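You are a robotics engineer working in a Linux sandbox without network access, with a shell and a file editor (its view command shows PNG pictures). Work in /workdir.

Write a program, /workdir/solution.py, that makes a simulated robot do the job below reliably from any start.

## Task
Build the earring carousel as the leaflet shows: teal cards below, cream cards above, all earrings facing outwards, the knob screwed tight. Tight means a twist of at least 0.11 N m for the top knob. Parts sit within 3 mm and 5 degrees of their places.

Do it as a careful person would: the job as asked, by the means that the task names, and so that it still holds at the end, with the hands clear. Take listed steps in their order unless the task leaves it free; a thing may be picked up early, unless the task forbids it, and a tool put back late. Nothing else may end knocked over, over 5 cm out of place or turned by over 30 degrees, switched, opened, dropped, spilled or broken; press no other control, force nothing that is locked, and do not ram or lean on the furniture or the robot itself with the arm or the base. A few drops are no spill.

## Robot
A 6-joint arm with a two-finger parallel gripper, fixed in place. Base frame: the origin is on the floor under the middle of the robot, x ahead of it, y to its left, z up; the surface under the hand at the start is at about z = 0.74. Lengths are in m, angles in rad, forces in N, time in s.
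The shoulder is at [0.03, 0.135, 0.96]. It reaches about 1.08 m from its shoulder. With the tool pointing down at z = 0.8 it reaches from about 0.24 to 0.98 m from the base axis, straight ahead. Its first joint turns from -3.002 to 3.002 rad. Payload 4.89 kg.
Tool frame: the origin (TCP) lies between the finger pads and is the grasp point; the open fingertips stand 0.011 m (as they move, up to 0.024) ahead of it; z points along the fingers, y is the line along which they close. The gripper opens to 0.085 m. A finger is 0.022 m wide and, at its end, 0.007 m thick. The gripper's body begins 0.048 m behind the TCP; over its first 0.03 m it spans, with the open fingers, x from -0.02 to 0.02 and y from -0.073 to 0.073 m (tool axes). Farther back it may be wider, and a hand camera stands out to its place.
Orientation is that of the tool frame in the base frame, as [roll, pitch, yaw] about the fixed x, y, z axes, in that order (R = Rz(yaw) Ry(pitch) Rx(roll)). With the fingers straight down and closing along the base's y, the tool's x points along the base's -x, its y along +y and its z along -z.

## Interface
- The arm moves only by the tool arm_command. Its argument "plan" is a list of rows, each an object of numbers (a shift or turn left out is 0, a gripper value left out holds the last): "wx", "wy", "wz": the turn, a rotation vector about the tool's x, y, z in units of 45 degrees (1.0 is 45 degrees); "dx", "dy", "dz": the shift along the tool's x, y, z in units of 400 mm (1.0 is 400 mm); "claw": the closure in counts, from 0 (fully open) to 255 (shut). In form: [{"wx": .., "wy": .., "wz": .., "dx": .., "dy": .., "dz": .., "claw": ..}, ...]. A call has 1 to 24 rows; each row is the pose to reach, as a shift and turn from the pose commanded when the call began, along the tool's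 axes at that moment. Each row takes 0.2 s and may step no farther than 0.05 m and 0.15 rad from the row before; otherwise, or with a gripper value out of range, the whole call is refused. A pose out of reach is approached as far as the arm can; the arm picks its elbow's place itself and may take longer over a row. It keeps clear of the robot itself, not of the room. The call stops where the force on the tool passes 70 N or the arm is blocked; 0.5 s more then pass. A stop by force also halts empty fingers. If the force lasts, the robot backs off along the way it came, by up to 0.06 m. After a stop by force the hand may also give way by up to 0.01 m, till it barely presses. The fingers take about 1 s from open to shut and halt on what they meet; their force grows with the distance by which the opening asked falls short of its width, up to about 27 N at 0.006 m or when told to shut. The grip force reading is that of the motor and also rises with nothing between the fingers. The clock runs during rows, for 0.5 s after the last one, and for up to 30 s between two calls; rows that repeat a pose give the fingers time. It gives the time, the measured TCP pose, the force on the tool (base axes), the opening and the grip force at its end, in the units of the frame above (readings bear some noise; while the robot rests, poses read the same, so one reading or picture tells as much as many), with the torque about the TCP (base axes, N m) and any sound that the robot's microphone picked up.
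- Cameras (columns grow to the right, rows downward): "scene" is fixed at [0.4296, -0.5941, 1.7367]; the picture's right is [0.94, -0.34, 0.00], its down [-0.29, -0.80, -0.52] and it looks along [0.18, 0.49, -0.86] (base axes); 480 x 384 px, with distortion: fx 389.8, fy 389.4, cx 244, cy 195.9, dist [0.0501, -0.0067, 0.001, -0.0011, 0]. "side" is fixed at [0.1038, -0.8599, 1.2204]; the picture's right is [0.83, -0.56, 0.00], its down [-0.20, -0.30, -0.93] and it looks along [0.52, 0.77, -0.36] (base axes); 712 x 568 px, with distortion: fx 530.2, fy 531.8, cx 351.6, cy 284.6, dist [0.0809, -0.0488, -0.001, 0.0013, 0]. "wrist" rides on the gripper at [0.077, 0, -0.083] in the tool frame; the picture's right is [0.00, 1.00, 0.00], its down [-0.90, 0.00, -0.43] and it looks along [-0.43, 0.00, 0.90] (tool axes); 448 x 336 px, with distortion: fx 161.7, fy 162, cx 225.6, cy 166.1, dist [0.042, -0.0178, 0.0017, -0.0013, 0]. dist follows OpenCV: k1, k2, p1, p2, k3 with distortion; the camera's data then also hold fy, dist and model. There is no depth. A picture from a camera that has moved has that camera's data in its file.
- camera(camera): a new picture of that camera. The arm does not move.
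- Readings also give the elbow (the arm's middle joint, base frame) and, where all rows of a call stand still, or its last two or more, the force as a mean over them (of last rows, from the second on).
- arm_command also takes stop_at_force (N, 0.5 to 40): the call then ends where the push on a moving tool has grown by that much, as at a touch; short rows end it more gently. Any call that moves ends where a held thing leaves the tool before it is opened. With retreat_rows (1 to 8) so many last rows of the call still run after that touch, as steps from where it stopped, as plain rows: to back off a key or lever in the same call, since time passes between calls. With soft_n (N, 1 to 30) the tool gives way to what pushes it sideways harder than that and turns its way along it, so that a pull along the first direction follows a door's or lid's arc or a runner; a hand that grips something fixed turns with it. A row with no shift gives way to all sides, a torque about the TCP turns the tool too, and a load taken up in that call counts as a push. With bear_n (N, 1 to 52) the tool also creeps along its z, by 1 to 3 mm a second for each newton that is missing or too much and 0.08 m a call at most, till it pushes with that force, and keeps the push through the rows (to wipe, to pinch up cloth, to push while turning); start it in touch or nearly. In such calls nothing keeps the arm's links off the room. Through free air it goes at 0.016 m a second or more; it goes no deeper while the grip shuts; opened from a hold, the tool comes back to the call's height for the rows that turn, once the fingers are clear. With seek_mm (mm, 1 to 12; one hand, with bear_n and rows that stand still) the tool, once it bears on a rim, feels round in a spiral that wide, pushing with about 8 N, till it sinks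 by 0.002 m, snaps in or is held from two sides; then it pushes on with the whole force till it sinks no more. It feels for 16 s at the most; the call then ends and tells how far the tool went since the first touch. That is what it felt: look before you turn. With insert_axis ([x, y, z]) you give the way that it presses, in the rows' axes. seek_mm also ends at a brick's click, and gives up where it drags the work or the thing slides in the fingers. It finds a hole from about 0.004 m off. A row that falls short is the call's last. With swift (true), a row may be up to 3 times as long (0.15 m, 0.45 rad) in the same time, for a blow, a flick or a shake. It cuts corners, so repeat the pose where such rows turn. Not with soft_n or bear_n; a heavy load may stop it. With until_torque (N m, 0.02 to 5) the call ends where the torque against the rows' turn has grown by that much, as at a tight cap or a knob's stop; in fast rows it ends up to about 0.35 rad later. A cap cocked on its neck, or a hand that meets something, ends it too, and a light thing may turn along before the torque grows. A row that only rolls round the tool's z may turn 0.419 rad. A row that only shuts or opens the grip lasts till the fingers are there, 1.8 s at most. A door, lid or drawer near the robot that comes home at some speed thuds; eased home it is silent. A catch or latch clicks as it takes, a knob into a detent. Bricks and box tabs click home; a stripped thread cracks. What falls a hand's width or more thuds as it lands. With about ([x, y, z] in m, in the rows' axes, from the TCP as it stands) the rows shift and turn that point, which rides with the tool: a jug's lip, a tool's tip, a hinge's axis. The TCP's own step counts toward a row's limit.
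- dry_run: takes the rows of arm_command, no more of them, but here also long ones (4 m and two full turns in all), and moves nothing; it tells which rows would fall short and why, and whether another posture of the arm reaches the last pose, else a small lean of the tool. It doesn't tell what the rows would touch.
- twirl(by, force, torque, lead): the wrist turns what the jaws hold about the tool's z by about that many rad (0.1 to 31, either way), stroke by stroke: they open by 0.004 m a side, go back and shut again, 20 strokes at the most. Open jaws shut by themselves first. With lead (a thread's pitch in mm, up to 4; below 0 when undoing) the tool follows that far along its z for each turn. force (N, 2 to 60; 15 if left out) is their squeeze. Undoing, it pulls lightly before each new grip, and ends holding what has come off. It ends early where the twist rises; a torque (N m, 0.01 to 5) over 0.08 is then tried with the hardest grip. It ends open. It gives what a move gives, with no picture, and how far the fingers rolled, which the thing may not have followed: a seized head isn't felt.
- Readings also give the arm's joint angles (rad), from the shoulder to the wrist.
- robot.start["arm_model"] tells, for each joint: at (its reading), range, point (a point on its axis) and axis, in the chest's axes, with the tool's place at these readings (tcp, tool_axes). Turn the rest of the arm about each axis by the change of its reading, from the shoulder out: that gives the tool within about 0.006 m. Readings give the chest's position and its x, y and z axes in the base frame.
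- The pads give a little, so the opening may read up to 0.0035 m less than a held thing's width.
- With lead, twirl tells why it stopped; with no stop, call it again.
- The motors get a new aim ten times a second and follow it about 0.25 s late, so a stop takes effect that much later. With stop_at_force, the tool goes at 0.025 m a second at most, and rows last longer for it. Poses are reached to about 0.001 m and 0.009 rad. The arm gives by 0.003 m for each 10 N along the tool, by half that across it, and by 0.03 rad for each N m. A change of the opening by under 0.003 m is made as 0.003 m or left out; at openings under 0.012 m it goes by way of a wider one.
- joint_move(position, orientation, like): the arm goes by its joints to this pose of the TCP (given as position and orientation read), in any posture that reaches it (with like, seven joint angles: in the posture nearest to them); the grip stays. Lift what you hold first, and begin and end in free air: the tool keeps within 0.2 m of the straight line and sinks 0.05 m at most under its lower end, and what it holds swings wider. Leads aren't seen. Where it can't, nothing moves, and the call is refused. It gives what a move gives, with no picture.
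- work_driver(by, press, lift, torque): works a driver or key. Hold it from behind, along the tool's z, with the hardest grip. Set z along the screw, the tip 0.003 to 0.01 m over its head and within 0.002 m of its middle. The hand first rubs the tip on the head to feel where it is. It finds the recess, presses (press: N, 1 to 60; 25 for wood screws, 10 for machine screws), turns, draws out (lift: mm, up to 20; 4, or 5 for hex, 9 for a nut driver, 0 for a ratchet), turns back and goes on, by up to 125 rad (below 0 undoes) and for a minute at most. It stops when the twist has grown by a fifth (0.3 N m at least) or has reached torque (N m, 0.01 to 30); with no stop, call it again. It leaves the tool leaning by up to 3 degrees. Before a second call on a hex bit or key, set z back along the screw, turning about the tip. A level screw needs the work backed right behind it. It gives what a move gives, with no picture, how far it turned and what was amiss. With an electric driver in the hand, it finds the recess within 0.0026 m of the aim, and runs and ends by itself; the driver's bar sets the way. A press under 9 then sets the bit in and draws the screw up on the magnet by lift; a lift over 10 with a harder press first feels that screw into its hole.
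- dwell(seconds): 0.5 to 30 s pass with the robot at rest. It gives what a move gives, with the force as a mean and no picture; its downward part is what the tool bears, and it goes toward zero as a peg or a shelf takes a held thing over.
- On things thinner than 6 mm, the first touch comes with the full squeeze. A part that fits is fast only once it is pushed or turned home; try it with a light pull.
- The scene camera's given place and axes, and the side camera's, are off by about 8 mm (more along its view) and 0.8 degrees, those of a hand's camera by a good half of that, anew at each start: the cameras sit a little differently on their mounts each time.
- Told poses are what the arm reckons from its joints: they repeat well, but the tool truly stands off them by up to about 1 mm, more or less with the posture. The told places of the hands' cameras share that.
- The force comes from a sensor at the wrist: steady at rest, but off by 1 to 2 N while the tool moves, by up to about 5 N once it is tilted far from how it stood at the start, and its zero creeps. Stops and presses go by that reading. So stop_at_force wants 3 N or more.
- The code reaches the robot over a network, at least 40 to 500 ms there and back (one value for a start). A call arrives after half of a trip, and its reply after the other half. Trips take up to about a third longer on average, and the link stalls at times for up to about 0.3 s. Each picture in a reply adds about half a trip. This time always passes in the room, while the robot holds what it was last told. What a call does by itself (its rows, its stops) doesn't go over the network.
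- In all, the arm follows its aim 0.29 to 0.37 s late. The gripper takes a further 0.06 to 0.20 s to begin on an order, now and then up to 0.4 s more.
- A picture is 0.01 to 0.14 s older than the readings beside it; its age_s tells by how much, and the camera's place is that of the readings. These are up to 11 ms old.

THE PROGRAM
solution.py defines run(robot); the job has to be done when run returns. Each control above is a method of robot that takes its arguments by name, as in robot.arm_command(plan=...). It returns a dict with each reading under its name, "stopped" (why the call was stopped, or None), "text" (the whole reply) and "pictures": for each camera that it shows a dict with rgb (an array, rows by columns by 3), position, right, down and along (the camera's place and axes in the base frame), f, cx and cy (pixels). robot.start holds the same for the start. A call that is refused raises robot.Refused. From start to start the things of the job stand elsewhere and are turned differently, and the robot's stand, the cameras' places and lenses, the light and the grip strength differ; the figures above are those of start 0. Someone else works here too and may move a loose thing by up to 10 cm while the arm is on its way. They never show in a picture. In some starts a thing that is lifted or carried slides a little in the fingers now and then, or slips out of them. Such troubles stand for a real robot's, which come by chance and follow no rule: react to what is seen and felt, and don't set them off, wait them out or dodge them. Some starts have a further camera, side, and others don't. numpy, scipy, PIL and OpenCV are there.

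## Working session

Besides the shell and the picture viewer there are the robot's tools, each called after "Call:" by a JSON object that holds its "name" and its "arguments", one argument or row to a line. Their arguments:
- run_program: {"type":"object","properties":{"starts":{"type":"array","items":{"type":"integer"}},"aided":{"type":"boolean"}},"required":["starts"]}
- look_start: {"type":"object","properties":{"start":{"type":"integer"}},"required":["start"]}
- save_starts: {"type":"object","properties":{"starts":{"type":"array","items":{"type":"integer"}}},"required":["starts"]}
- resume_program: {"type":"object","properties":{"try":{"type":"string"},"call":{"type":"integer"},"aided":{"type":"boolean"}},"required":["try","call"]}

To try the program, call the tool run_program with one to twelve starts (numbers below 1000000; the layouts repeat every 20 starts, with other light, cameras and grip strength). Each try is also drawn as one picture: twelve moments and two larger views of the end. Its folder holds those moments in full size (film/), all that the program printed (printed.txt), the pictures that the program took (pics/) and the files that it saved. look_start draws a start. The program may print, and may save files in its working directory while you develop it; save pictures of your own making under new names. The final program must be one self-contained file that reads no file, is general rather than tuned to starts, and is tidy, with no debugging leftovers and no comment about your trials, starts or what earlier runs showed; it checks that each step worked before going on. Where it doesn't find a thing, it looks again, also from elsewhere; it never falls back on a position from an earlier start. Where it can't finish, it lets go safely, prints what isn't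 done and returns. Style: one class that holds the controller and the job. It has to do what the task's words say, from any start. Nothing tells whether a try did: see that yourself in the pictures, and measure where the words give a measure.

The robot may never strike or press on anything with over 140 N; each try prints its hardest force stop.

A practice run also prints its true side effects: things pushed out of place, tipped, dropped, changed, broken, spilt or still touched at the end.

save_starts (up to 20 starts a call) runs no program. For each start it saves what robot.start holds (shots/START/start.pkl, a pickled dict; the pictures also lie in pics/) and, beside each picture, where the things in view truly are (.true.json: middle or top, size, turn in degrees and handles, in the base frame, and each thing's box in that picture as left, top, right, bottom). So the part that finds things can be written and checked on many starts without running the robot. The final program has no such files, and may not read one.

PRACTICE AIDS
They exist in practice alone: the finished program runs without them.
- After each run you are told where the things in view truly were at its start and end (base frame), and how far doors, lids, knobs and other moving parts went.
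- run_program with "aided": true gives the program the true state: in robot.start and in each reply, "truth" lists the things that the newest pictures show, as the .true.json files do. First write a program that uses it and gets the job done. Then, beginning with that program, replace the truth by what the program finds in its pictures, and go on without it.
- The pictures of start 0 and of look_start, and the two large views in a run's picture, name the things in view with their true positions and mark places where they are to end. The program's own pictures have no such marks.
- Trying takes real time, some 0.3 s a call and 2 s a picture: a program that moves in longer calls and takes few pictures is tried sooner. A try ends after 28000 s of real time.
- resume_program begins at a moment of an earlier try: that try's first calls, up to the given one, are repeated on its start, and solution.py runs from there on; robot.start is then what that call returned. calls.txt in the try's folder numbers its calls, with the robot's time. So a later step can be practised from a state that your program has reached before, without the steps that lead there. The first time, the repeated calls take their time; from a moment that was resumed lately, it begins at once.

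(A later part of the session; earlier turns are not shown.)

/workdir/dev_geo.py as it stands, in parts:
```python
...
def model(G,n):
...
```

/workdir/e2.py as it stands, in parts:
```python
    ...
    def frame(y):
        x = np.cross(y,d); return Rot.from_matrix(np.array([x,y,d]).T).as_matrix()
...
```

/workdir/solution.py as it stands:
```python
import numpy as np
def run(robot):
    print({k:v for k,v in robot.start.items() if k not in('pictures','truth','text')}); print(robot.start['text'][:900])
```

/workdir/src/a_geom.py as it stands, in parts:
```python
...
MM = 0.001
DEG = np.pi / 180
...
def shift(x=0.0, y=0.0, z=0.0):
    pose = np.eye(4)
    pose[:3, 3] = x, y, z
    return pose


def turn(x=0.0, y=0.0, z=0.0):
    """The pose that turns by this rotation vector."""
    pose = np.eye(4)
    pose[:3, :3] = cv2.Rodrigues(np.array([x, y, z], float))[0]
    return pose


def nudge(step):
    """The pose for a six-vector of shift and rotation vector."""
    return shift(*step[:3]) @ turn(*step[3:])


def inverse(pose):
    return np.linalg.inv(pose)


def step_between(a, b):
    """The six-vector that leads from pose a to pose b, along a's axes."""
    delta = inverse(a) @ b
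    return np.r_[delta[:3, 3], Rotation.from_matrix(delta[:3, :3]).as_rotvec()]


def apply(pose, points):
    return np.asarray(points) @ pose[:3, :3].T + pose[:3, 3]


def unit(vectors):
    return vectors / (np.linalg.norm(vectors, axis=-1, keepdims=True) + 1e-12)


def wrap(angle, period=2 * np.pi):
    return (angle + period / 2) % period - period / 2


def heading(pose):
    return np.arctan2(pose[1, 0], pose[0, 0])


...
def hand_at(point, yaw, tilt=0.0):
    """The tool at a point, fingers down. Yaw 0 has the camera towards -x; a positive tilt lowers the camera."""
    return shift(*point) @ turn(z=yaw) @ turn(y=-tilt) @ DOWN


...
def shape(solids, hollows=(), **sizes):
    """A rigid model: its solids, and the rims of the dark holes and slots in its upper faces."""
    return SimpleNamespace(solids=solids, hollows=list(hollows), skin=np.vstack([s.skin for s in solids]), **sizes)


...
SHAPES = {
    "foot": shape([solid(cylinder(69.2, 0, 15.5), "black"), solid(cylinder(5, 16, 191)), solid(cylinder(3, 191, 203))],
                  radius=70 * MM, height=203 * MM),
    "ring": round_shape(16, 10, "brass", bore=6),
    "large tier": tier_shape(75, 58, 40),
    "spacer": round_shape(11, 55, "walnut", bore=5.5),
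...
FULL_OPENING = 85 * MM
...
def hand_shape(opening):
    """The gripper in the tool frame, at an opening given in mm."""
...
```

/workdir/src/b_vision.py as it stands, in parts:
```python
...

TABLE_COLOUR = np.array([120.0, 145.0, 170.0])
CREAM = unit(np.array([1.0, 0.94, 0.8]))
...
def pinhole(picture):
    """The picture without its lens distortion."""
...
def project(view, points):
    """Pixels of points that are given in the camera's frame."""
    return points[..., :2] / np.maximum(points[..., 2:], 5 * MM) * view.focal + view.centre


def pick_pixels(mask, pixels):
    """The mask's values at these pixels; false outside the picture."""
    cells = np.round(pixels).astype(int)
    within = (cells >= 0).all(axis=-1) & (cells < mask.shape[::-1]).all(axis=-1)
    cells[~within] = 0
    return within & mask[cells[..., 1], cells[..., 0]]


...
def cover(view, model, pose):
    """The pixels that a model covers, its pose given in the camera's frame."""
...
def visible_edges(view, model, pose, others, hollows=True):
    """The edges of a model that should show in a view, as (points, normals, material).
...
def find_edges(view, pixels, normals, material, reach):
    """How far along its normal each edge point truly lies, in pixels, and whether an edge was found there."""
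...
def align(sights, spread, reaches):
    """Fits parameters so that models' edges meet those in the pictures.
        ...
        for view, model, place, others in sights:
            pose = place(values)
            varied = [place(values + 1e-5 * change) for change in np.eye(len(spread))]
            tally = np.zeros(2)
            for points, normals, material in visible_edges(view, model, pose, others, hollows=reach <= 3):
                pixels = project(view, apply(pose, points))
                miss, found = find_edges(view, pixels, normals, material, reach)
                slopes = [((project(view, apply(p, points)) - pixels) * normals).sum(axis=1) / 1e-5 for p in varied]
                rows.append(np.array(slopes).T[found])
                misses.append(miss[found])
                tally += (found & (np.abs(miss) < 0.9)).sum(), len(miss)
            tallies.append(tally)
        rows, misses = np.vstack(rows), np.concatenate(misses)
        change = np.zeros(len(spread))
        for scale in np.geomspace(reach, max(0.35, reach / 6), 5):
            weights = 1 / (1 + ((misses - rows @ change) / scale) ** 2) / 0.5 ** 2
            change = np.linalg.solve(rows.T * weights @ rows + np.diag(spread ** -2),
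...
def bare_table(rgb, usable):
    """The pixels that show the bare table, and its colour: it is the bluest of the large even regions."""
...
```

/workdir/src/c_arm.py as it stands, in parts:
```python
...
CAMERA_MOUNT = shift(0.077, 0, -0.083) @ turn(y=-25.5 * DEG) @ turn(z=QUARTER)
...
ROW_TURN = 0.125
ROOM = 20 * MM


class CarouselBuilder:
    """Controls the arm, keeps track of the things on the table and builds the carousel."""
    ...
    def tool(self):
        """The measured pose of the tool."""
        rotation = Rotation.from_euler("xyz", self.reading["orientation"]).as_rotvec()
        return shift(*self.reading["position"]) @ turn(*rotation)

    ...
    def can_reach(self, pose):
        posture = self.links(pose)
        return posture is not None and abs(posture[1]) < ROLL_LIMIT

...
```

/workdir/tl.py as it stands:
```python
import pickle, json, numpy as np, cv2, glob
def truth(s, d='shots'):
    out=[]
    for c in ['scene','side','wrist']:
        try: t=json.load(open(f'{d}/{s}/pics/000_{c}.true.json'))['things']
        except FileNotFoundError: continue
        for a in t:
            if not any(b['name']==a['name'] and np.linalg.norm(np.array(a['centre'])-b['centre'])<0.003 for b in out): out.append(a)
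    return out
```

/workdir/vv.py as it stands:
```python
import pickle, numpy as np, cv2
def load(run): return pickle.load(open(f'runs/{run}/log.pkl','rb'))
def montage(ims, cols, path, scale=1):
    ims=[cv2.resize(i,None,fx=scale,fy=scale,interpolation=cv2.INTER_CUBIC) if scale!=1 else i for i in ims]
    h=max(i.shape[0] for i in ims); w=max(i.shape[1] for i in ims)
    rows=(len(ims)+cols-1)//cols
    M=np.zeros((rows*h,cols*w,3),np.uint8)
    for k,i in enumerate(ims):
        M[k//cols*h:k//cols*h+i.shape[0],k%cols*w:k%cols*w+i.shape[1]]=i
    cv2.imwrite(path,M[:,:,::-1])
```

Call:
{"name": "resume_program", "arguments": {
  "try": "007_start7",
  "call": 3
}}

```text
start 7: the program ran to its end; ended at 7 s after 0 calls; force stops 0; side effects: none; picture: runs/008_start7/film.png
truly, at the start (base frame, m): carousel foot middle [0.448, -0.451, 0.842], turned -22.0 degrees; bearing ring middle [0.634, -0.566, 0.745], turned -15.0 degrees; spacer tube middle [0.526, -0.125, 0.767], turned 50.0 degrees; large tier middle [0.599, -0.327, 0.76], turned 135.0 degrees; earring card middle [0.909, -0.282, 0.782], turned -137.0 degrees; earring card middle [0.759, -0.42, 0.782], turned -137.0 degrees; earring card middle [0.375, -0.733, 0.782], turned -136.0 degrees; earring card middle [0.326, -0.78, 0.782], turned -136.0 degrees; small tier middle [0.242, -0.567, 0.775], turned -41.0 degrees; earring card middle [0.859, -0.328, 0.782], turned -137.0 degrees; earring card middle [0.709, -0.466, 0.782], turned -137.0 degrees; earring card middle [0.424, -0.685, 0.782], turned -136.0 degrees; earring card middle [0.229, -0.875, 0.782], turned -136.0 degrees; top knob middle [0.234, -0.961, 0.749], turned -102.0 degrees; earring card middle [0.809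, -0.374, 0.782], turned -137.0 degrees; card rack middle [0.81, -0.375, 0.751], turned -137.0 degrees
truly, at the end (base frame, m): carousel foot middle [0.448, -0.451, 0.842], turned -22.0 degrees; bearing ring middle [0.634, -0.566, 0.745], turned -15.0 degrees; spacer tube middle [0.526, -0.125, 0.767], turned 50.0 degrees; large tier middle [0.599, -0.327, 0.76], turned 135.0 degrees; earring card middle [0.909, -0.282, 0.782], turned -137.0 degrees; earring card middle [0.759, -0.42, 0.782], turned -137.0 degrees; earring card middle [0.375, -0.733, 0.782], turned -136.0 degrees; earring card middle [0.326, -0.78, 0.782], turned -136.0 degrees; small tier middle [0.242, -0.567, 0.775], turned -41.0 degrees; earring card middle [0.859, -0.328, 0.782], turned -137.0 degrees; earring card middle [0.709, -0.466, 0.782], turned -137.0 degrees; earring card middle [0.424, -0.685, 0.782], turned -136.0 degrees; earring card middle [0.229, -0.875, 0.782], turned -136.0 degrees; top knob middle [0.234, -0.961, 0.749], turned -102.0 degrees
{'stopped': None, 'clock': 6.4, 'position': [0.0158, -0.4558, 1.1499], 'orientation': [3.138, 0.002, 1.62], 'ft_force': [0.0, 0.4, -0.9], 'ft_torque': [-0.05, 0.01, -0.01], 'width': 0.0853, 'finger_force': 0.1, 'joint angles': [-1.967, -0.129, 0.0, 1.674, 1.545, 1.567, -0.445], 'elbow': [0.087, 0.048, 1.381], 'out of reach, approached as far as the arm can': "row 16 (row 16: the arm would meet the robot's body; short by 0.017 m and 0.052 rad)", "joints allow a turn about the tool's z of": [3.491, -2.618], 'chest position': [-0.0, 0.0001, 0.96], 'chest axes': [[1.0, -0.0001, 0.0], [0.0001, 1.0, 0.0], [0.0, 0.0, 1.0]], 'arm_model': {'at': [-0.80338, 0.1761, 0.0, 1.68232, 1.85738, 1.57149, -0.80233], 'range': [[-2.96706, 2.96706], [-1.65806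, 1.95477], [0.0, 0.0], [0.03491, 2.86234], [-1.15192, 4.76475], [-2.96706, 2.96706], [-3.05433, 3.05433]], 'point': [[0.06, 0.0, 0.0], [0.1593, 0.0958, 0.0], [0.1593, 0.0958, 0.0], [0.1167, -0.0487, 0.4184], [0.3777, -0.3193, 0.3072], [0.4691, -0.2311, 0.3072], [0.5384, -0.303, 0.2071]], 'axis': [[0.0, 0.0, 1.0], [0.7197, 0.6942, 0.0], [0.0, 0.0, 0.0], [0.7197, 0.6942, 0.0], [-0.7197, -0.6942, 0.0], [-0.6942, 0.7197, 0.001], [-0.0011, 0.0003, -1.0]], 'slides': [False, False, False, False, False, False, False], 'tcp': [0.5382, -0.303, 0.0651], 'tool_axes': [[-1.0, 0.0011, 0.0011], [0.0011, 1.0, 0.0003], [-0.0011, 0.0003, -1.0]]}}
clock: 6.4
position: [0.0158, -0.4558, 1.1499]
orientation: [3.138, 0.002, 1.62]
ft_force: [0.0, 0.4, -0.9]
ft_torque: [-0.05, 0.01, -0.01]
width: 0.0853
finger_force: 0.1
joint angles: [-1.967, -0.129, 0.0, 1.674, 1.545, 1.567, -0.445]
elbow: [0.087, 0.048, 1.381]
out of reach, approached as far as the arm can: row 16 (row 16: the arm would meet the robot's body; short by 0.017 m and 0.052 rad)
joints allow a turn about the tool's z of: [3.491, -2.618]
chest position: [-0.0, 0.0001, 0.96]
chest axes: [[1.0, -0.0001, 0.0], [0.0001, 1.0, 0.0], [0.0, 0.0, 1.0]]
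```

```bash
cd /workdir && cat > dev_dry.py <<'EOF'
def run(robot):
    import time
    B=CarouselBuilder(robot); B.obstacles=lambda:None
    units = np.array([0.4, 0.4, 0.4, np.pi / 4, np.pi / 4, np.pi / 4])
    def dry(poses):
        plan = [dict(zip(("dx", "dy", "dz", "wx", "wy", "wz"), (step_between(B.aim, pose) / units).tolist())) for pose in poses]
        return robot.dry_run(plan=plan)
    t=time.time()
    for z in (0.77,1.0,1.15):
      for r in (0.33,0.4,0.5,0.6,0.75):
        out=[]
        for sg in(-1,1):
            bs=sg*np.arange(0,121,10)*DEG
            R=dry([hand_at([r*np.cos(b),r*np.sin(b),z],b) for b in bs])
            f=R.get('would fall short'); out.append(str(f)[:75])
        print(z,r,out)
    print(time.time()-t, R.keys(), R['text'][:500])
    for r in (0.4,0.55,0.7):
      for yaw in (0,90,-90,160):
        out=[]
        for sg in(-1,1):
            P=[hand_at([r,0,0.8],yaw*DEG/2)]+[hand_at([r,0,0.8],yaw*DEG,sg*k*10*DEG) for k in range(7)]
            R=dry(P); out.append((''.join(str(int(B.can_reach(p))) for p in P),str(R.get('would fall short'))[:60]))
        print(r,yaw,out)
EOF
cat src/a_geom.py src/b_vision.py src/c_arm.py dev_dry.py > solution.py
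```

```text
(no output)
```

Call:
{"name": "run_program", "arguments": {
  "starts": [1],
  "aided": true
}}

```text
start 1: the program ran to its end; ended at 9 s after 54 calls; force stops 0; side effects: none; picture: runs/009_start1/film.png
truly, at the start (base frame, m): carousel foot middle [0.522, -0.202, 0.842], turned 178.0 degrees; bearing ring middle [0.617, 0.223, 0.745], turned 160.0 degrees; spacer tube middle [0.598, 0.156, 0.767], turned -3.0 degrees; large tier middle [0.545, 0.011, 0.76], turned 19.0 degrees; earring card middle [0.684, 0.153, 0.782], turned -89.0 degrees; earring card middle [0.688, -0.051, 0.782], turned -89.0 degrees; earring card middle [0.743, -0.382, 0.782], turned -90.0 degrees; earring card middle [0.743, -0.45, 0.782], turned -90.0 degrees; small tier middle [0.613, -0.374, 0.775], turned -78.0 degrees; earring card middle [0.685, 0.085, 0.782], turned -89.0 degrees; earring card middle [0.69, -0.119, 0.782], turned -89.0 degrees; earring card middle [0.743, -0.314, 0.782], turned -90.0 degrees; earring card middle [0.743, -0.586, 0.782], turned -90.0 degrees; top knob middle [0.594, -0.634, 0.749], turned 8.0 degrees; earring card middle [0.687, 0.017, 0.782], turned -89.0 degrees; card rack middle [0.689, 0.017, 0.751], turned -89.0 degrees
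truly, at the end (base frame, m): carousel foot middle [0.522, -0.202, 0.842], turned 178.0 degrees; bearing ring middle [0.617, 0.223, 0.745], turned 160.0 degrees; spacer tube middle [0.598, 0.156, 0.767], turned -3.0 degrees; large tier middle [0.545, 0.011, 0.76], turned 19.0 degrees; earring card middle [0.684, 0.153, 0.782], turned -89.0 degrees; earring card middle [0.688, -0.051, 0.782], turned -89.0 degrees; earring card middle [0.743, -0.382, 0.782], turned -90.0 degrees; earring card middle [0.743, -0.45, 0.782], turned -90.0 degrees; small tier middle [0.613, -0.374, 0.775], turned -78.0 degrees; earring card middle [0.685, 0.085, 0.782], turned -89.0 degrees; earring card middle [0.69, -0.119, 0.782], turned -89.0 degrees; earring card middle [0.743, -0.314, 0.782], turned -90.0 degrees; earring card middle [0.743, -0.586, 0.782], turned -90.0 degrees; top knob middle [0.594, -0.634, 0.749], turned 8.0 degrees; earring card middle [0.687, 0.017, 0.782], turned -89.0 degrees; card rack middle [0.689, 0.017, 0.751], turned -89.0 degrees
 arm would meet the robot's body; short by", 'None']
0.77 0.5 ["row 10, 11, 12, 13 (row 10: the arm would meet the robot's body; short by 0", 'None']
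0.77 0.6 ["row 11, 12, 13 (row 11: the arm would meet the robot's body; short by 0.058", 'None']
0.77 0.75 ['None', 'None']
1.0 0.33 ["row 9, 10, 11, 12, 13 (row 9: the arm would meet the robot's body; short by", "row 6, 7, 8, 9, 10, 11, 12, 13 (row 6: the arm would meet the robot's body;"]
1.0 0.4 ["row 9, 10, 11, 12, 13 (row 9: the arm would meet the robot's body; short by", "row 11, 12, 13 (row 11: the arm would meet the robot's body; short by 0.016"]
1.0 0.5 ["row 11, 12, 13 (row 11: the arm would meet the robot's body; short by 0.067", 'None']
1.0 0.6 ["row 11, 12, 13 (row 11: the arm would meet the robot's body; short by 0.093", 'None']
1.0 0.75 ["row 11, 12, 13 (row 11: the arm would meet the robot's body; short by 0.004", 'None']
1.15 0.33 ["row 9, 10, 11, 12, 13 (row 9: the arm would meet the robot's body; short by", "row 6, 7, 8, 9, 10, 11, 12, 13 (row 6: the arm would meet the robot's body;"]
1.15 0.4 ["row 9, 10, 11, 12, 13 (row 9: the arm would meet the robot's body; short by", "row 7, 8, 9, 10, 11, 12, 13 (row 7: the arm would meet the robot's body; sh"]
1.15 0.5 ["row 11, 12, 13 (row 11: the arm would meet the robot's body; short by 0.067", 'None']
1.15 0.6 ["row 11, 12, 13 (row 11: the arm would meet the robot's body; short by 0.065", 'None']
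1.15 0.75 ["row 12, 13 (row 12: the arm would meet the robot's body; short by 0.119 m a", 'None']
15.069466590881348 dict_keys(['stopped', 'text', 'every row is in reach', 'truth', 'pictures']) every row is in reach
0.4 0 [('11111111', 'None'), ('11000000', "row 4, 5, 6, 7, 8 (row 4: the arm would meet the robot's bod")]
0.4 90 [('11111111', 'None'), ('11111111', 'None')]
0.4 -90 [('11111111', 'None'), ('11111111', 'None')]
0.4 160 [('10000000', 'row 2, 3, 4, 5, 6, 7, 8 (row 2: joint 6 at its end (1 is at '), ('10000000', 'row 2, 3, 4, 5, 6, 7, 8 (row 2: joint 6 at its end (1 is at ')]
0.55 0 [('11111111', 'None'), ('11111111', 'None')]
0.55 90 [('11111111', 'None'), ('11111111', 'None')]
0.55 -90 [('11111111', 'None'), ('11111111', 'None')]
0.55 160 [('10000000', 'None'), ('10000000', 'row 5, 6, 7, 8 (row 5: joint 6 at its end (1 is at the shoul')]
0.7 0 [('11111111', 'None'), ('11111111', 'None')]
0.7 90 [('11111111', 'None'), ('11111111', 'None')]
0.7 -90 [('11111111', 'None'), ('11111111', 'None')]
0.7 160 [('10000000', 'None'), ('10000000', 'None')]
```

```bash
cd /workdir && python3 - <<'EOF'
from vv import *
L=load('007_start11'); montage([e['pic']['rgb'] for e in L[1:]],4,'v/a.png',1)
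EOF
```

```text
(no output)
```

View /workdir/v/a.png

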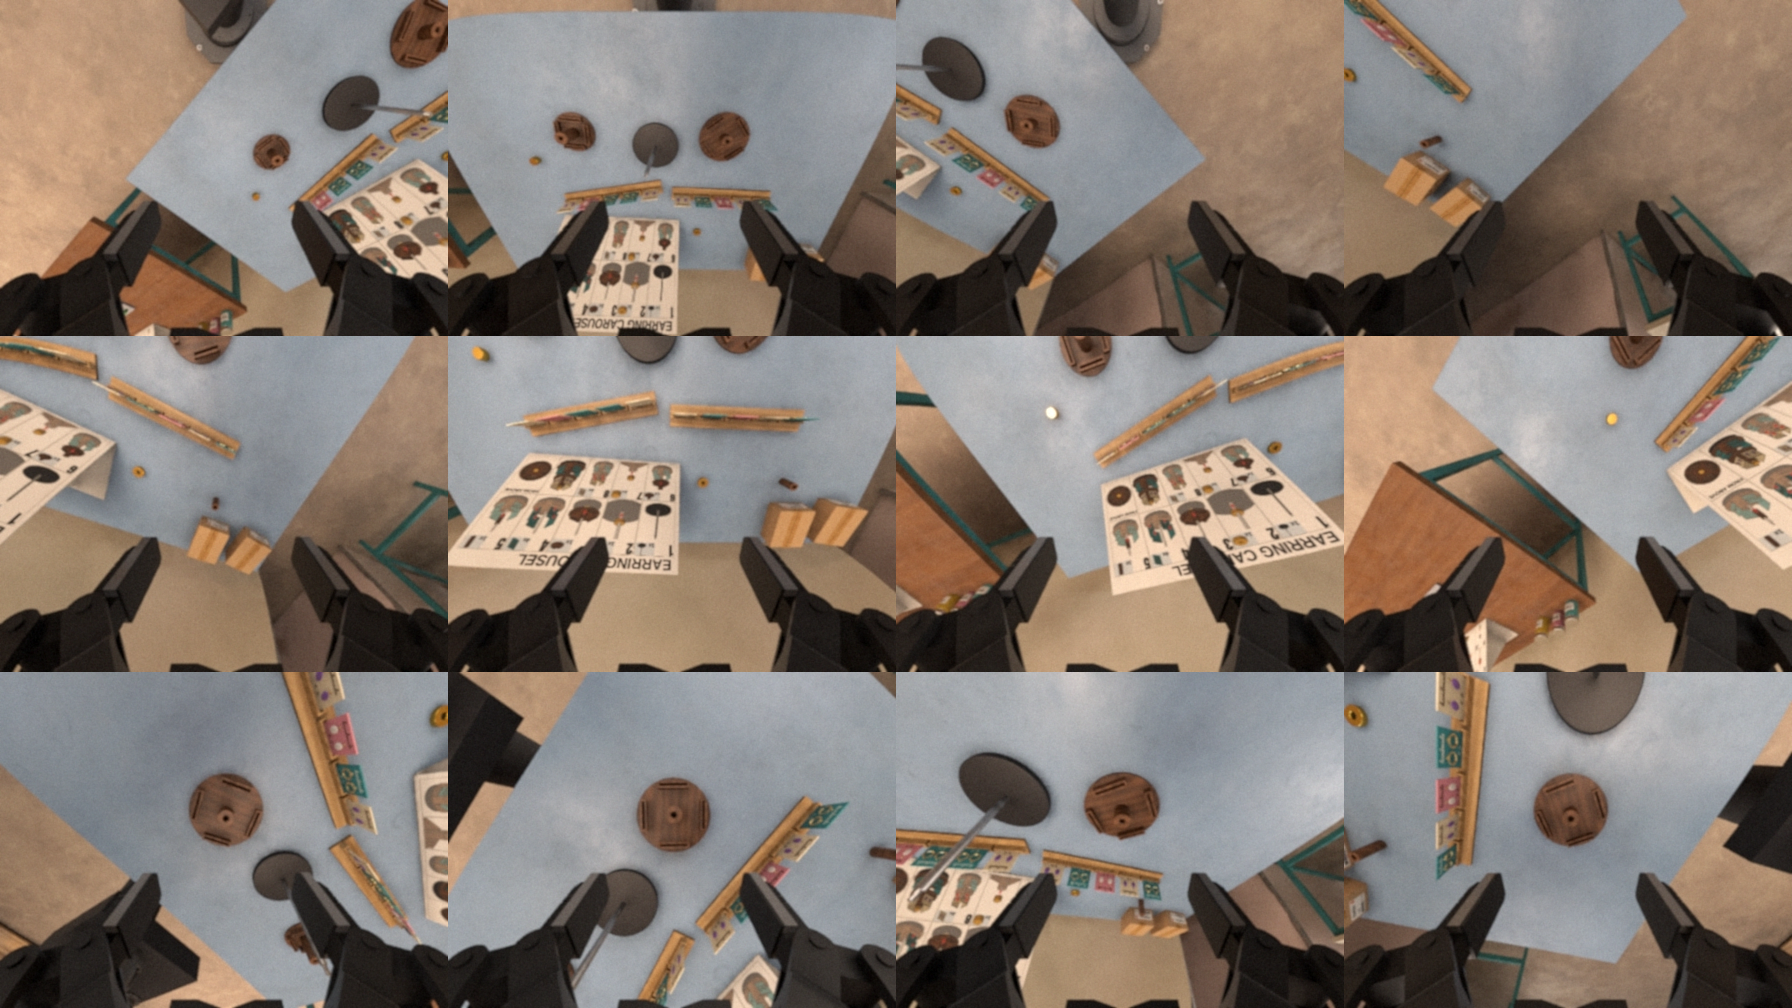

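```bash
cd /workdir && python3 - <<'EOF'
import re
s=open('src/b_vision.py').read()
s=s.replace("TABLE_COLOUR = np.array([120.0, 145.0, 170.0])","TABLE_COLOUR = np.array([128.0, 144.0, 162.0])")
s+='''

# ------------------------------------------------------------------------------------------------ maps of the table

CELL = 4 * MM
MAP_CORNER = np.array([-0.3, -1.3])
MAP_SIZE = (425, 650)
MAP_POINTS = MAP_CORNER + CELL * np.stack(np.indices(MAP_SIZE), axis=-1)


def cells_of(points):
    """The map's cells under these points, as an index."""
    cells = np.clip(np.round((points[..., :2] - MAP_CORNER) / CELL), 0, np.subtract(MAP_SIZE, 1)).astype(int)
    return cells[..., 0], cells[..., 1]


def onto_map(view, camera, mask, height):
    """A mask of a picture, cast onto the level plane at a height."""
    lens = np.array([[view.focal[0], 0, view.centre[0]], [0, view.focal[1], view.centre[1]], [0, 0, 1]])
    plane = np.array([[0, CELL, MAP_CORNER[0]], [CELL, 0, MAP_CORNER[1]], [0, 0, height], [0, 0, 1]])
    return cv2.warpPerspective(mask.astype(np.float32), lens @ inverse(camera)[:3] @ plane, MAP_SIZE[::-1],
                               flags=cv2.INTER_LINEAR | cv2.WARP_INVERSE_MAP) > 0.5


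def footprint_peaks(taken, model, yaws, count):
    """The places and yaws at which a model's underside best matches the taken cells, with free cells around."""
    base = model.solids[0].corners
    half = int(np.linalg.norm(base, axis=1).max() / CELL) + 6
    scores = []
    for yaw in yaws:
        inner = np.zeros((2 * half + 1,) * 2, np.uint8)
        rim = (apply(turn(z=yaw), base)[:, 1::-1] / CELL + half) * 16
        cv2.fillConvexPoly(inner, cv2.convexHull(rim.astype(np.int32)), 1, shift=4)
        gap = ndimage.distance_transform_edt(1 - inner)
        core, around = ndimage.binary_erosion(inner), (gap > 1.5) & (gap < 4.5)
        scores.append(cv2.filter2D(taken.astype(np.float32), -1, core / core.sum() - around / around.sum()))
    best = np.max(scores, axis=0)
    peaks = []
    while len(peaks) < count and best.max() > 0.3:
        cell = np.unravel_index(best.argmax(), MAP_SIZE)
        peaks.append((MAP_POINTS[cell], yaws[np.argmax([score[cell] for score in scores])]))
        best[np.linalg.norm(MAP_POINTS - MAP_POINTS[cell], axis=-1) < max(half * CELL * 0.6, 30 * MM)] = 0
    return peaks
'''
open('src/b_vision.py','w').write(s)
EOF
cat > src/d_see.py <<'EOF'

    # -------------------------------------------------------------------------------------------- seeing

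    def snap(self):
        """A picture from the hand's camera, with the tool's pose and what the hand itself shows in it."""
        view = pinhole(self.robot.camera(camera="wrist")["pictures"]["wrist"])
        view.tool = self.tool()
        view.hand = hand_shape(round(np.clip(self.reading["width"], 0, FULL_OPENING) / MM))
        view.usable = view.valid & ~ndimage.binary_dilation(cover(view, view.hand, inverse(self.mount)), iterations=10)
        view.table, colour = bare_table(view.rgb, view.usable)
        if self.white_balance is None and colour is not None:
            self.white_balance = (TABLE_COLOUR / colour).astype(np.float32)
        if self.white_balance is not None:
            view.rgb *= self.white_balance
        return view

    def camera(self, view):
        return view.tool @ self.mount

    def in_the_way(self, view, thing):
        """The hand and the other things that may overlap a thing in a view, with their poses in the camera's frame."""
        into = inverse(self.camera(view))

        def cone(other):
            centre = apply(into @ other.pose, other.model.centre)
            return unit(centre), np.arcsin(min(other.model.extent / np.linalg.norm(centre), 1))

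        axis, spread = cone(thing)
        return [(view.hand, inverse(self.mount))] + [
            (other.model, into @ other.pose) for other in self.things
            if other is not thing and np.arccos(min(cone(other)[0] @ axis, 1)) < cone(other)[1] + spread]

    def fit(self, group, views, spread, reaches, pivot=None):
        """Finds the motion of a rigid group of things that suits the views best, without making it.

        spread gives the plausible shift and turn along the pivot's axes. Returns the motion, and the numbers of
        edge points that confirm it and that should have.
        """
        pivot = group[0].pose if pivot is None else pivot
        free = np.flatnonzero(spread)

        def motion(values):
            return pivot @ nudge(np.eye(6)[:, free] @ values) @ inverse(pivot)

        def placer(into, pose):
            return lambda values: into @ motion(values) @ pose

        sights = [(view, thing.model, placer(inverse(self.camera(view)), thing.pose), self.in_the_way(view, thing))
                  for view in views for thing in group]
        values, tallies = align(sights, np.asarray(spread)[free], reaches)
        return motion(values), *tallies.sum(axis=0)

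    def map_table(self, views):
        """Maps of the cells that hardly ever show as bare table, and of those that do."""
        bare, seen = np.zeros(MAP_SIZE), np.zeros(MAP_SIZE)
        for view in views:
            camera = self.camera(view)
            near = np.linalg.norm(MAP_POINTS - camera[:2, 3], axis=-1) < 1.3 * (camera[2, 3] - self.table)
            bare += near & onto_map(view, camera, view.table, self.table)
            seen += near & onto_map(view, camera, view.usable, self.table)
        return (seen > 0) & (bare < 0.21 * seen), bare > 0
EOF
python3 - <<'EOF'
s=open('/workdir/src/a_geom.py').read()
s=s.replace('''    return SimpleNamespace(solids=solids, hollows=list(hollows), skin=np.vstack([s.skin for s in solids]), **sizes)
''','''    points = np.vstack([part.skin for part in solids])
    centre = (points.min(axis=0) + points.max(axis=0)) / 2
    return SimpleNamespace(solids=solids, hollows=list(hollows), skin=points, centre=centre,
                           extent=np.linalg.norm(points - centre, axis=1).max(), **sizes)
''')
open('/workdir/src/a_geom.py','w').write(s)
EOF
cat > off.py <<'EOF'
import glob,pickle,time,sys
for f in sorted(glob.glob('src/*.py')): exec(compile(open(f).read() if f<'src/c' else '',f,'exec'))
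exec(compile(''.join(open(f).read() for f in sorted(glob.glob('src/[c-y]_*.py'))),'cls','exec'))
from vv import montage
from tl import truth
np.set_printoptions(precision=2,suppress=True,linewidth=170)
class Fake:
    def __init__(s,start): s.start=pickle.load(open(f'shots/{start%20}/start.pkl','rb'))
    def camera(s,camera): return {'pictures':{'wrist':s.pic}}
def replay(B,e):
    B.robot.pic=e['pic']; B.tool=lambda:e['tool']; B.reading=dict(B.reading,width=e.get('width',0.085)); v=B.snap(); v.tag=e['tag']; v.e=e; return v
def draw(B,v,things=None,scale=3):
    im=cv2.resize(np.clip(v.rgb,0,255).astype(np.uint8),None,fx=scale,fy=scale,interpolation=cv2.INTER_CUBIC)
    for t in things or B.things:
        pose=inverse(B.camera(v))@t.pose
        for pts,n,mat in visible_edges(v,t.model,pose,B.in_the_way(v,t)):
            px=project(v,apply(pose,pts)); miss,found=find_edges(v,px,n,mat,2)
            for p,m,f in zip(px,miss,found):
                cv2.circle(im,tuple(np.round((p+.5)*scale-.5).astype(int).tolist()),1,(0,255,0) if f and abs(m)<.9 else (255,0,0),-1)
    return im
EOF
cat > t1.py <<'EOF'
exec(open('off.py').read())
ims=[]
for s in (0,6,11):
    L=pickle.load(open(f'runs/007_start{s}/log.pkl','rb')); B=CarouselBuilder(Fake(s))
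    t=time.time(); V=[replay(B,e) for e in L if e['tag']=='survey']; print(time.time()-t, B.white_balance)
    taken,bare=B.map_table(V); print(time.time()-t)
    im=np.dstack([taken*255,bare*90,bare*90]).astype(np.uint8)
    for name,yaws,col in(('foot',[0],(0,255,0)),('small tier',[0],(0,0,255)),('knob',[0],(255,255,0)),('rack',np.arange(0,180,4)*DEG,(255,255,255))):
        for k,(p,y) in enumerate(footprint_peaks(taken,SHAPES[name],yaws,5)):
            c=cells_of(p); cv2.putText(im,str(k),(int(c[1])+(-8 if name=='foot' else 2),int(c[0])),0,0.4,col)
    print(time.time()-t)
    ims.append(im[100:400,100:550])
montage(ims,2,'v/a.png',1.7)
EOF
python3 t1.py
```

```text
0.5447146892547607 [0.98 0.98 1.  ]
0.6852445602416992
1.8396368026733398
0.5020160675048828 [0.8  0.81 0.86]
0.6064786911010742
1.6664133071899414
0.5158481597900391 [0.8  0.89 0.98]
0.6295533180236816
1.7267024517059326
```

View /workdir/v/a.png

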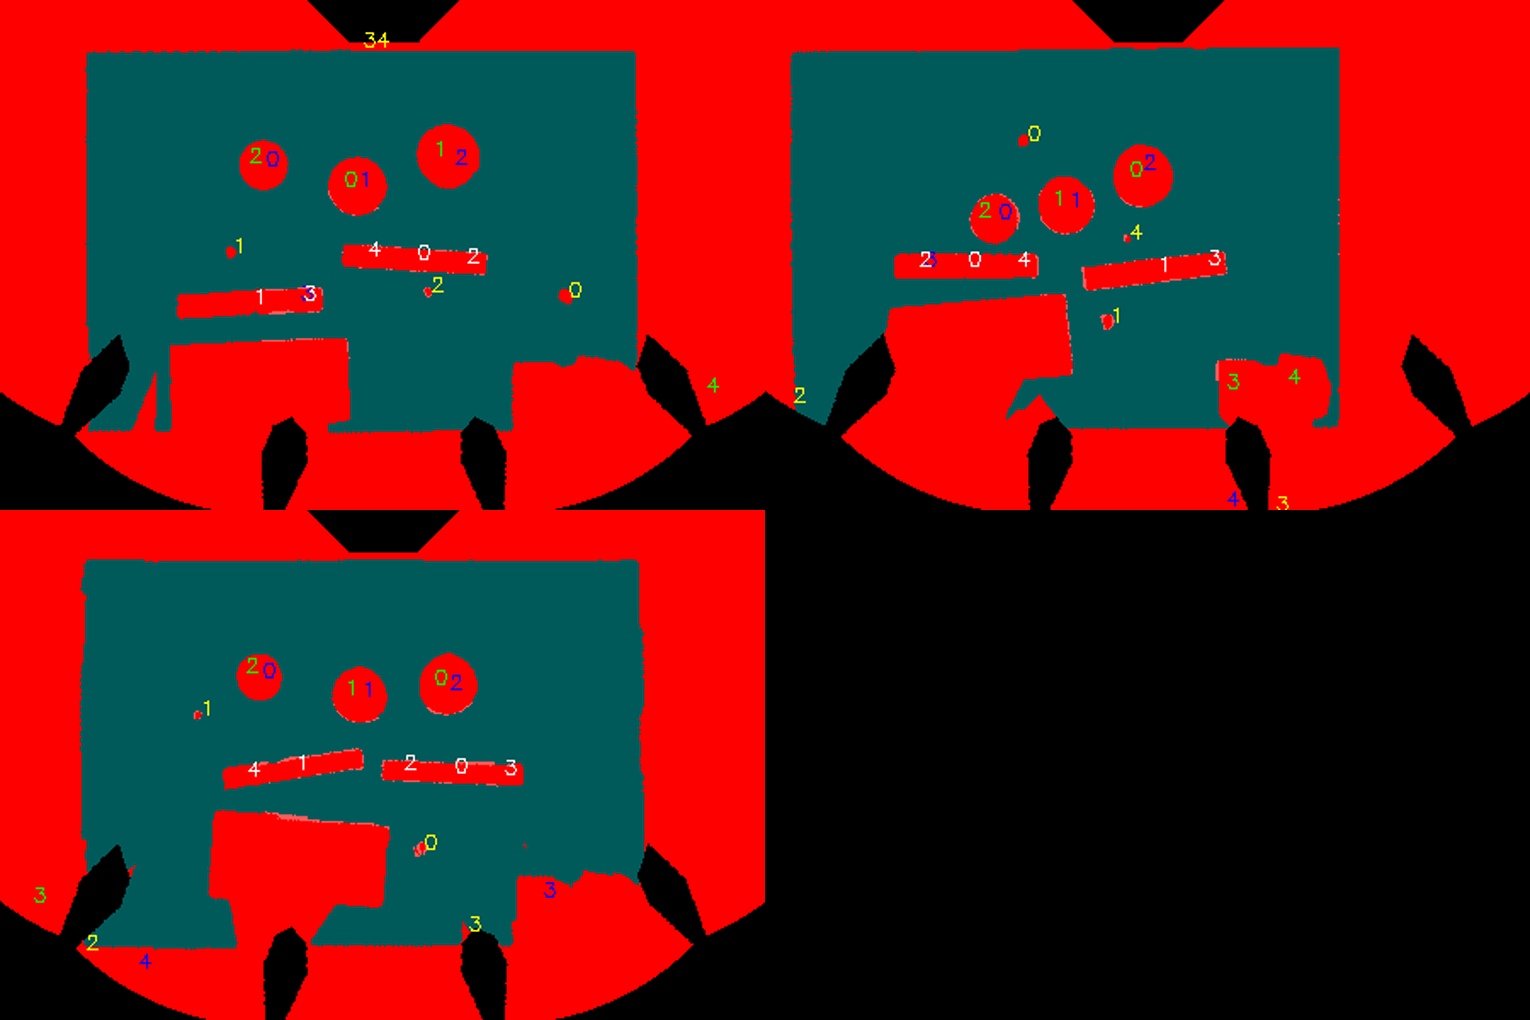

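```bash
cd /workdir && python3 - <<'EOF'
s=open('src/d_see.py').read()
i=s.index('    def map_table')
s=s[:i]+'''    def map_table(self, views, height=0.0):
        """For each cell at a height over the table: in how many views it lies before bare table, and in any at all."""
        bare, seen = np.zeros(MAP_SIZE), np.zeros(MAP_SIZE)
        for view in views:
            camera = self.camera(view)
            near = np.linalg.norm(MAP_POINTS - camera[:2, 3], axis=-1) < 1.3 * (camera[2, 3] - self.table - height)
            bare += near & onto_map(view, camera, view.table, self.table + height)
            seen += near & onto_map(view, camera, view.usable, self.table + height)
        return bare, seen

    def spot(self, thing, views):
        """The places on the table where a thing may stand in these views, as (score, pose), the likeliest first."""
        model, before = thing.model, thing.pose
        bare, seen = self.map_table(views, model.solids[0].centre[2])
        taken = np.where(seen > 0, 1 - bare / np.maximum(seen, 1), 1) ** 2
        yaws = np.arange(0, np.pi, 4 * DEG) if thing.name == "rack" else [0.0]
        found = []
        for point, yaw in footprint_peaks(taken, model, yaws, 5):
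            thing.pose = shift(*point, self.table) @ turn(z=yaw)
            if any(other is not thing and self.gap(thing, other) < 0 for other in self.things):
                continue
            near = sorted(views, key=lambda view: -self.quality(view, thing))[:4]
            thing.pose = self.fit([thing], near, LOOSE * [1, 1, 0, 0, 0, len(yaws) > 1], (4,))[0] @ thing.pose
            if "tier" in thing.name:
                centre = thing.pose
                trials = []
                for angle in np.arange(0, QUARTER, 7.5 * DEG):
                    thing.pose = centre @ turn(z=angle)
                    trials.append((self.fit([thing], near[:2], np.zeros(6), (2,))[1], angle))
                thing.pose = centre @ turn(z=max(trials)[1])
            motion, confirmed, expected = self.fit([thing], near, LOOSE, (3, 2, 2))
            found.append((confirmed / (expected + 10), motion @ thing.pose))
        thing.pose = before
        return sorted(found, key=lambda entry: -entry[0])

    def gap(self, thing, other):
        """Negative if the middle of one thing lies in the other's footprint."""
        def outside(a, b):
            planes = b.model.solids[0].planes
            sides = planes[np.abs(planes[:, 2]) < 0.5]
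            return (sides @ np.r_[apply(inverse(b.pose), a.pose[:3, 3]), 1]).max()

        return min(outside(thing, other), outside(other, thing)) - 10 * MM

    def quality(self, view, thing):
        """How large a thing's base shows in a view."""
        pose = inverse(self.camera(view)) @ thing.pose
        points = apply(pose, thing.model.solids[0].corners)
        return pick_pixels(view.usable, project(view, points)).mean() / np.linalg.norm(pose[:3, 3])

    def calibrate(self, views, things):
        """Finds the camera's true place on the hand and the table's height from many views of things that stand."""
        def stand(k, values):
            x, y, yaw = values[7 + 3 * k:10 + 3 * k]
            return shift(x, y, values[6]) @ things[k].pose @ turn(z=yaw)

        def placer(view, k):
            return lambda values: inverse(view.tool @ self.mount @ nudge(values[:6])) @ stand(k, values)

        sights = [(view, thing.model, placer(view, k), self.in_the_way(view, thing))
                  for view in views for k, thing in enumerate(things) if self.quality(view, thing) > 0.8]
        spread = [5 * MM] * 3 + [0.6 * DEG] * 3 + [2 * MM] + [10 * MM, 10 * MM, 5 * DEG] * len(things)
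        values, tallies = align(sights, spread, (5, 3, 2, 2))
        for k, pose in enumerate([stand(k, values) for k in range(len(things))]):
            things[k].pose = pose
        self.mount = self.mount @ nudge(values[:6])
        self.table += values[6]
        return tallies.sum(axis=0)
'''
open('src/d_see.py','w').write(s)
s=open('src/c_arm.py').read()
s=s.replace("ROOM = 20 * MM\n","ROOM = 20 * MM\nLOOSE = np.array([10 * MM, 10 * MM, 0, 0, 0, 5 * DEG])\n")
open('src/c_arm.py','w').write(s)
s=open('src/b_vision.py').read()
s=s.replace("rows.append(np.array(slopes).T[found])","rows.append(np.reshape(slopes, (len(spread), len(points))).T[found])")
open('src/b_vision.py','w').write(s)
EOF
cat >> off.py <<'EOF'
TN={'foot':'carousel foot','ring':'bearing ring','spacer':'spacer tube','knob':'top knob','rack':'card rack','teal card':'earring card','cream card':'earring card','other card':'earring card'}
def err(name,pose,T):
    c=apply(pose,[0,0,SHAPES[name].height/2]); m=[t for t in T if t['name']==TN.get(name,name)]
    if not m: return None
    t=min(m,key=lambda t:np.linalg.norm(np.array(t['centre'])-c))
    e=np.r_[(c-t['centre'])*1e3, wrap(heading(pose)-t['yaw']*DEG,QUARTER)/DEG if ('tier' in name or 'card' in name or name=='rack') else 0]
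    return e.round(1)
def new(name,pose=None): return SimpleNamespace(name=name,model=SHAPES[name],pose=np.eye(4) if pose is None else pose)
EOF
cat > t1.py <<'EOF'
exec(open('off.py').read())
for s in (0,6,11):
    L=pickle.load(open(f'runs/007_start{s}/log.pkl','rb')); B=CarouselBuilder(Fake(s)); T=truth(s)
    V=[replay(B,e) for e in L if e['tag']=='survey']; W=[replay(B,e) for e in L if e['tag']=='calib']
    def find(names):
      for n in names:
        t0=time.time(); t=new(n); f=B.spot(t,V); print(s,n,round(time.time()-t0,1),[(round(a,2),err(n,p,T).tolist()) for a,p in f[:3]])
        t.pose=f[0][1]; B.things.append(t)
    find(['foot','large tier','small tier'])
    t0=time.time(); print(B.calibrate(V+W,B.things),step_between(CAMERA_MOUNT,B.mount)*1e3,B.table,time.time()-t0,[err(t.name,t.pose,T) for t in B.things])
    find(['rack','rack','ring','spacer','knob'])
montage([draw(B,v,scale=2) for v in (V[1],V[5],W[0],W[2])],2,'v/a.png')
EOF
python3 t1.py
```

```text
0 foot 0.4 [(np.float64(0.67), [-2.5, -0.4, -0.5, 0.0]), (np.float64(0.52), [-75.7, 207.9, -0.5, 0.0]), (np.float64(0.23), [-63.5, -228.8, -0.5, 0.0])]
0 large tier 1.8 [(np.float64(0.7), [-3.1, -0.4, 0.0, 1.1]), (np.float64(0.25), [-1.1, -435.6, 0.0, 16.1]), (np.float64(0.19), [491.4, -283.8, 0.0, -24.2])]
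0 small tier 1.4 [(np.float64(0.84), [-3.8, 0.2, 0.0, 0.0]), (np.float64(0.15), [318.1, 78.8, 0.0, 21.4]), (np.float64(0.14), [337.9, -147.3, 0.0, -5.6])]
[1428. 1437.] [ 0.95  3.88  0.84  1.57 -1.96  5.5 ] 0.7419048843443363 0.5412595272064209 [array([-0.4,  0.3,  1.4,  0. ]), array([-0.5,  0. ,  1.9,  0.3]), array([-0.2, -0.2,  1.9,  0.4])]
0 rack 1.3 [(np.float64(0.96), [-0.4, -0.6, 2.4, 0.3]), (np.float64(0.79), [100.0, -386.7, 2.4, 6.7]), (np.float64(0.51), [94.9, -281.5, 2.4, 6.7])]
0 rack 1.2 [(np.float64(0.79), [100.0, -386.7, 2.4, 6.7]), (np.float64(0.51), [94.9, -281.5, 2.4, 6.7]), (np.float64(0.5), [105.4, -501.8, 2.4, 6.8])]
0 ring 0.4 [(np.float64(0.77), [0.1, -0.0, 1.9, 0.0]), (np.float64(0.4), [-101.2, -790.1, 1.9, 0.0]), (np.float64(0.33), [112.9, -526.8, 1.9, 0.0])]
0 spacer 0.5 [(np.float64(0.9), [-0.2, -0.2, 2.4, 0.0]), (np.float64(0.49), [-93.0, -461.8, 2.4, 0.0]), (np.float64(0.18), [246.5, -638.6, 2.4, 0.0])]
0 knob 0.3 [(np.float64(0.78), [-0.6, -1.0, 1.9, 0.0]), (np.float64(0.0), [198.0, -258.0, 1.9, 0.0])]
6 foot 0.4 [(np.float64(0.56), [-7.3, 2.9, -0.5, 0.0]), (np.float64(0.5), [-72.3, 186.8, -0.5, 0.0]), (np.float64(0.19), [18.4, -174.3, -0.5, 0.0])]
6 large tier 2.1 [(np.float64(0.5), [-6.8, 0.3, 0.0, -0.2]), (np.float64(0.25), [77.4, -352.2, 0.0, 7.8]), (np.float64(0.22), [489.5, 368.8, 0.0, 12.2])]
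6 small tier 2.2 [(np.float64(0.69), [-6.2, 3.2, 0.0, 0.5]), (np.float64(0.16), [114.5, -172.6, 0.0, -14.6]), (np.float64(0.15), [139.6, 269.3, 0.0, 4.9])]
[2150. 2203.] [-0.16  3.03  2.38 -9.15 -5.08  5.72] 0.7408491236327851 1.031435251235962 [array([-0.3,  0.3,  0.3,  0. ]), array([0.5, 0.2, 0.8, 0.1]), array([ 0.1, -0.2,  0.8, -0.2])]
6 rack 1.4 [(np.float64(0.97), [-0.3, 0.1, 1.3, 0.5]), (np.float64(0.89), [-12.0, -443.8, 1.3, -6.2]), (np.float64(0.64), [-11.9, 101.1, 1.3, 0.4])]
6 rack 1.2 [(np.float64(0.89), [-12.0, -443.8, 1.3, -6.2]), (np.float64(0.53), [-12.8, -562.5, 1.3, -6.2]), (np.float64(0.23), [95.0, -374.7, 1.3, -2.4])]
6 ring 0.3 [(np.float64(0.83), [1.0, -0.9, 0.8, 0.0]), (np.float64(0.39), [-426.4, -200.8, 0.8, 0.0]), (np.float64(0.21), [-196.0, 43.0, 0.8, 0.0])]
6 spacer 0.3 [(np.float64(0.92), [-0.0, 0.3, 1.3, 0.0]), (np.float64(0.24), [-234.3, -244.5, 1.3, 0.0]), (np.float64(0.14), [136.7, -162.4, 1.3, 0.0])]
6 knob 0.2 [(np.float64(0.51), [-0.3, -1.3, 0.8, 0.0])]
11 foot 0.3 [(np.float64(0.42), [-21.0, 206.5, -0.5, 0.0]), (np.float64(0.39), [-1.0, -1.3, -0.5, 0.0]), (np.float64(0.11), [-29.9, -248.9, -0.5, 0.0])]
11 large tier 1.7 [(np.float64(0.22), [30.9, -208.1, 0.0, -20.8]), (np.float64(0.14), [2.3, -447.4, 0.0, -44.6]), (np.float64(0.13), [523.2, 226.5, 0.0, -10.3])]
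11 small tier 1.0 [(np.float64(0.31), [-1.7, 0.7, 0.0, 23.3]), (np.float64(0.14), [197.7, 192.9, 0.0, -3.2])]
[ 604. 1656.] [-0.16  1.8  14.68 11.79 -0.03  1.46] 0.7396023637479466 0.6622836589813232 [array([-28.3, 204.5,  -0.9,   0. ]), array([  25.5, -211.3,   -0.4,  -22.2]), array([-0.4,  0.2, -0.4,  2.4])]
11 rack 1.3 [(np.float64(0.9), [-1.1, 0.1, 0.1, 0.5]), (np.float64(0.86), [-9.0, -371.6, 0.1, 12.2]), (np.float64(0.54), [7.5, -472.5, 0.1, 12.2])]
11 rack 1.1 [(np.float64(0.86), [-9.0, -371.6, 0.1, 12.2]), (np.float64(0.54), [7.5, -472.5, 0.1, 12.2])]
11 ring 0.3 [(np.float64(0.77), [-0.4, 0.3, -0.4, 0.0]), (np.float64(0.36), [-307.8, -523.3, -0.4, 0.0]), (np.float64(0.33), [6.0, 245.0, -0.4, 0.0])]
11 spacer 0.3 [(np.float64(0.66), [-1.8, -0.1, 0.1, 0.0]), (np.float64(0.3), [-304.9, -762.3, 0.1, 0.0]), (np.float64(0.0), [143.0, -125.0, 0.1, 0.0])]
11 knob 0.2 [(np.float64(0.71), [0.1, 1.1, -0.4, 0.0]), (np.float64(0.0), [296.0, -177.0, -0.4, 0.0])]
```

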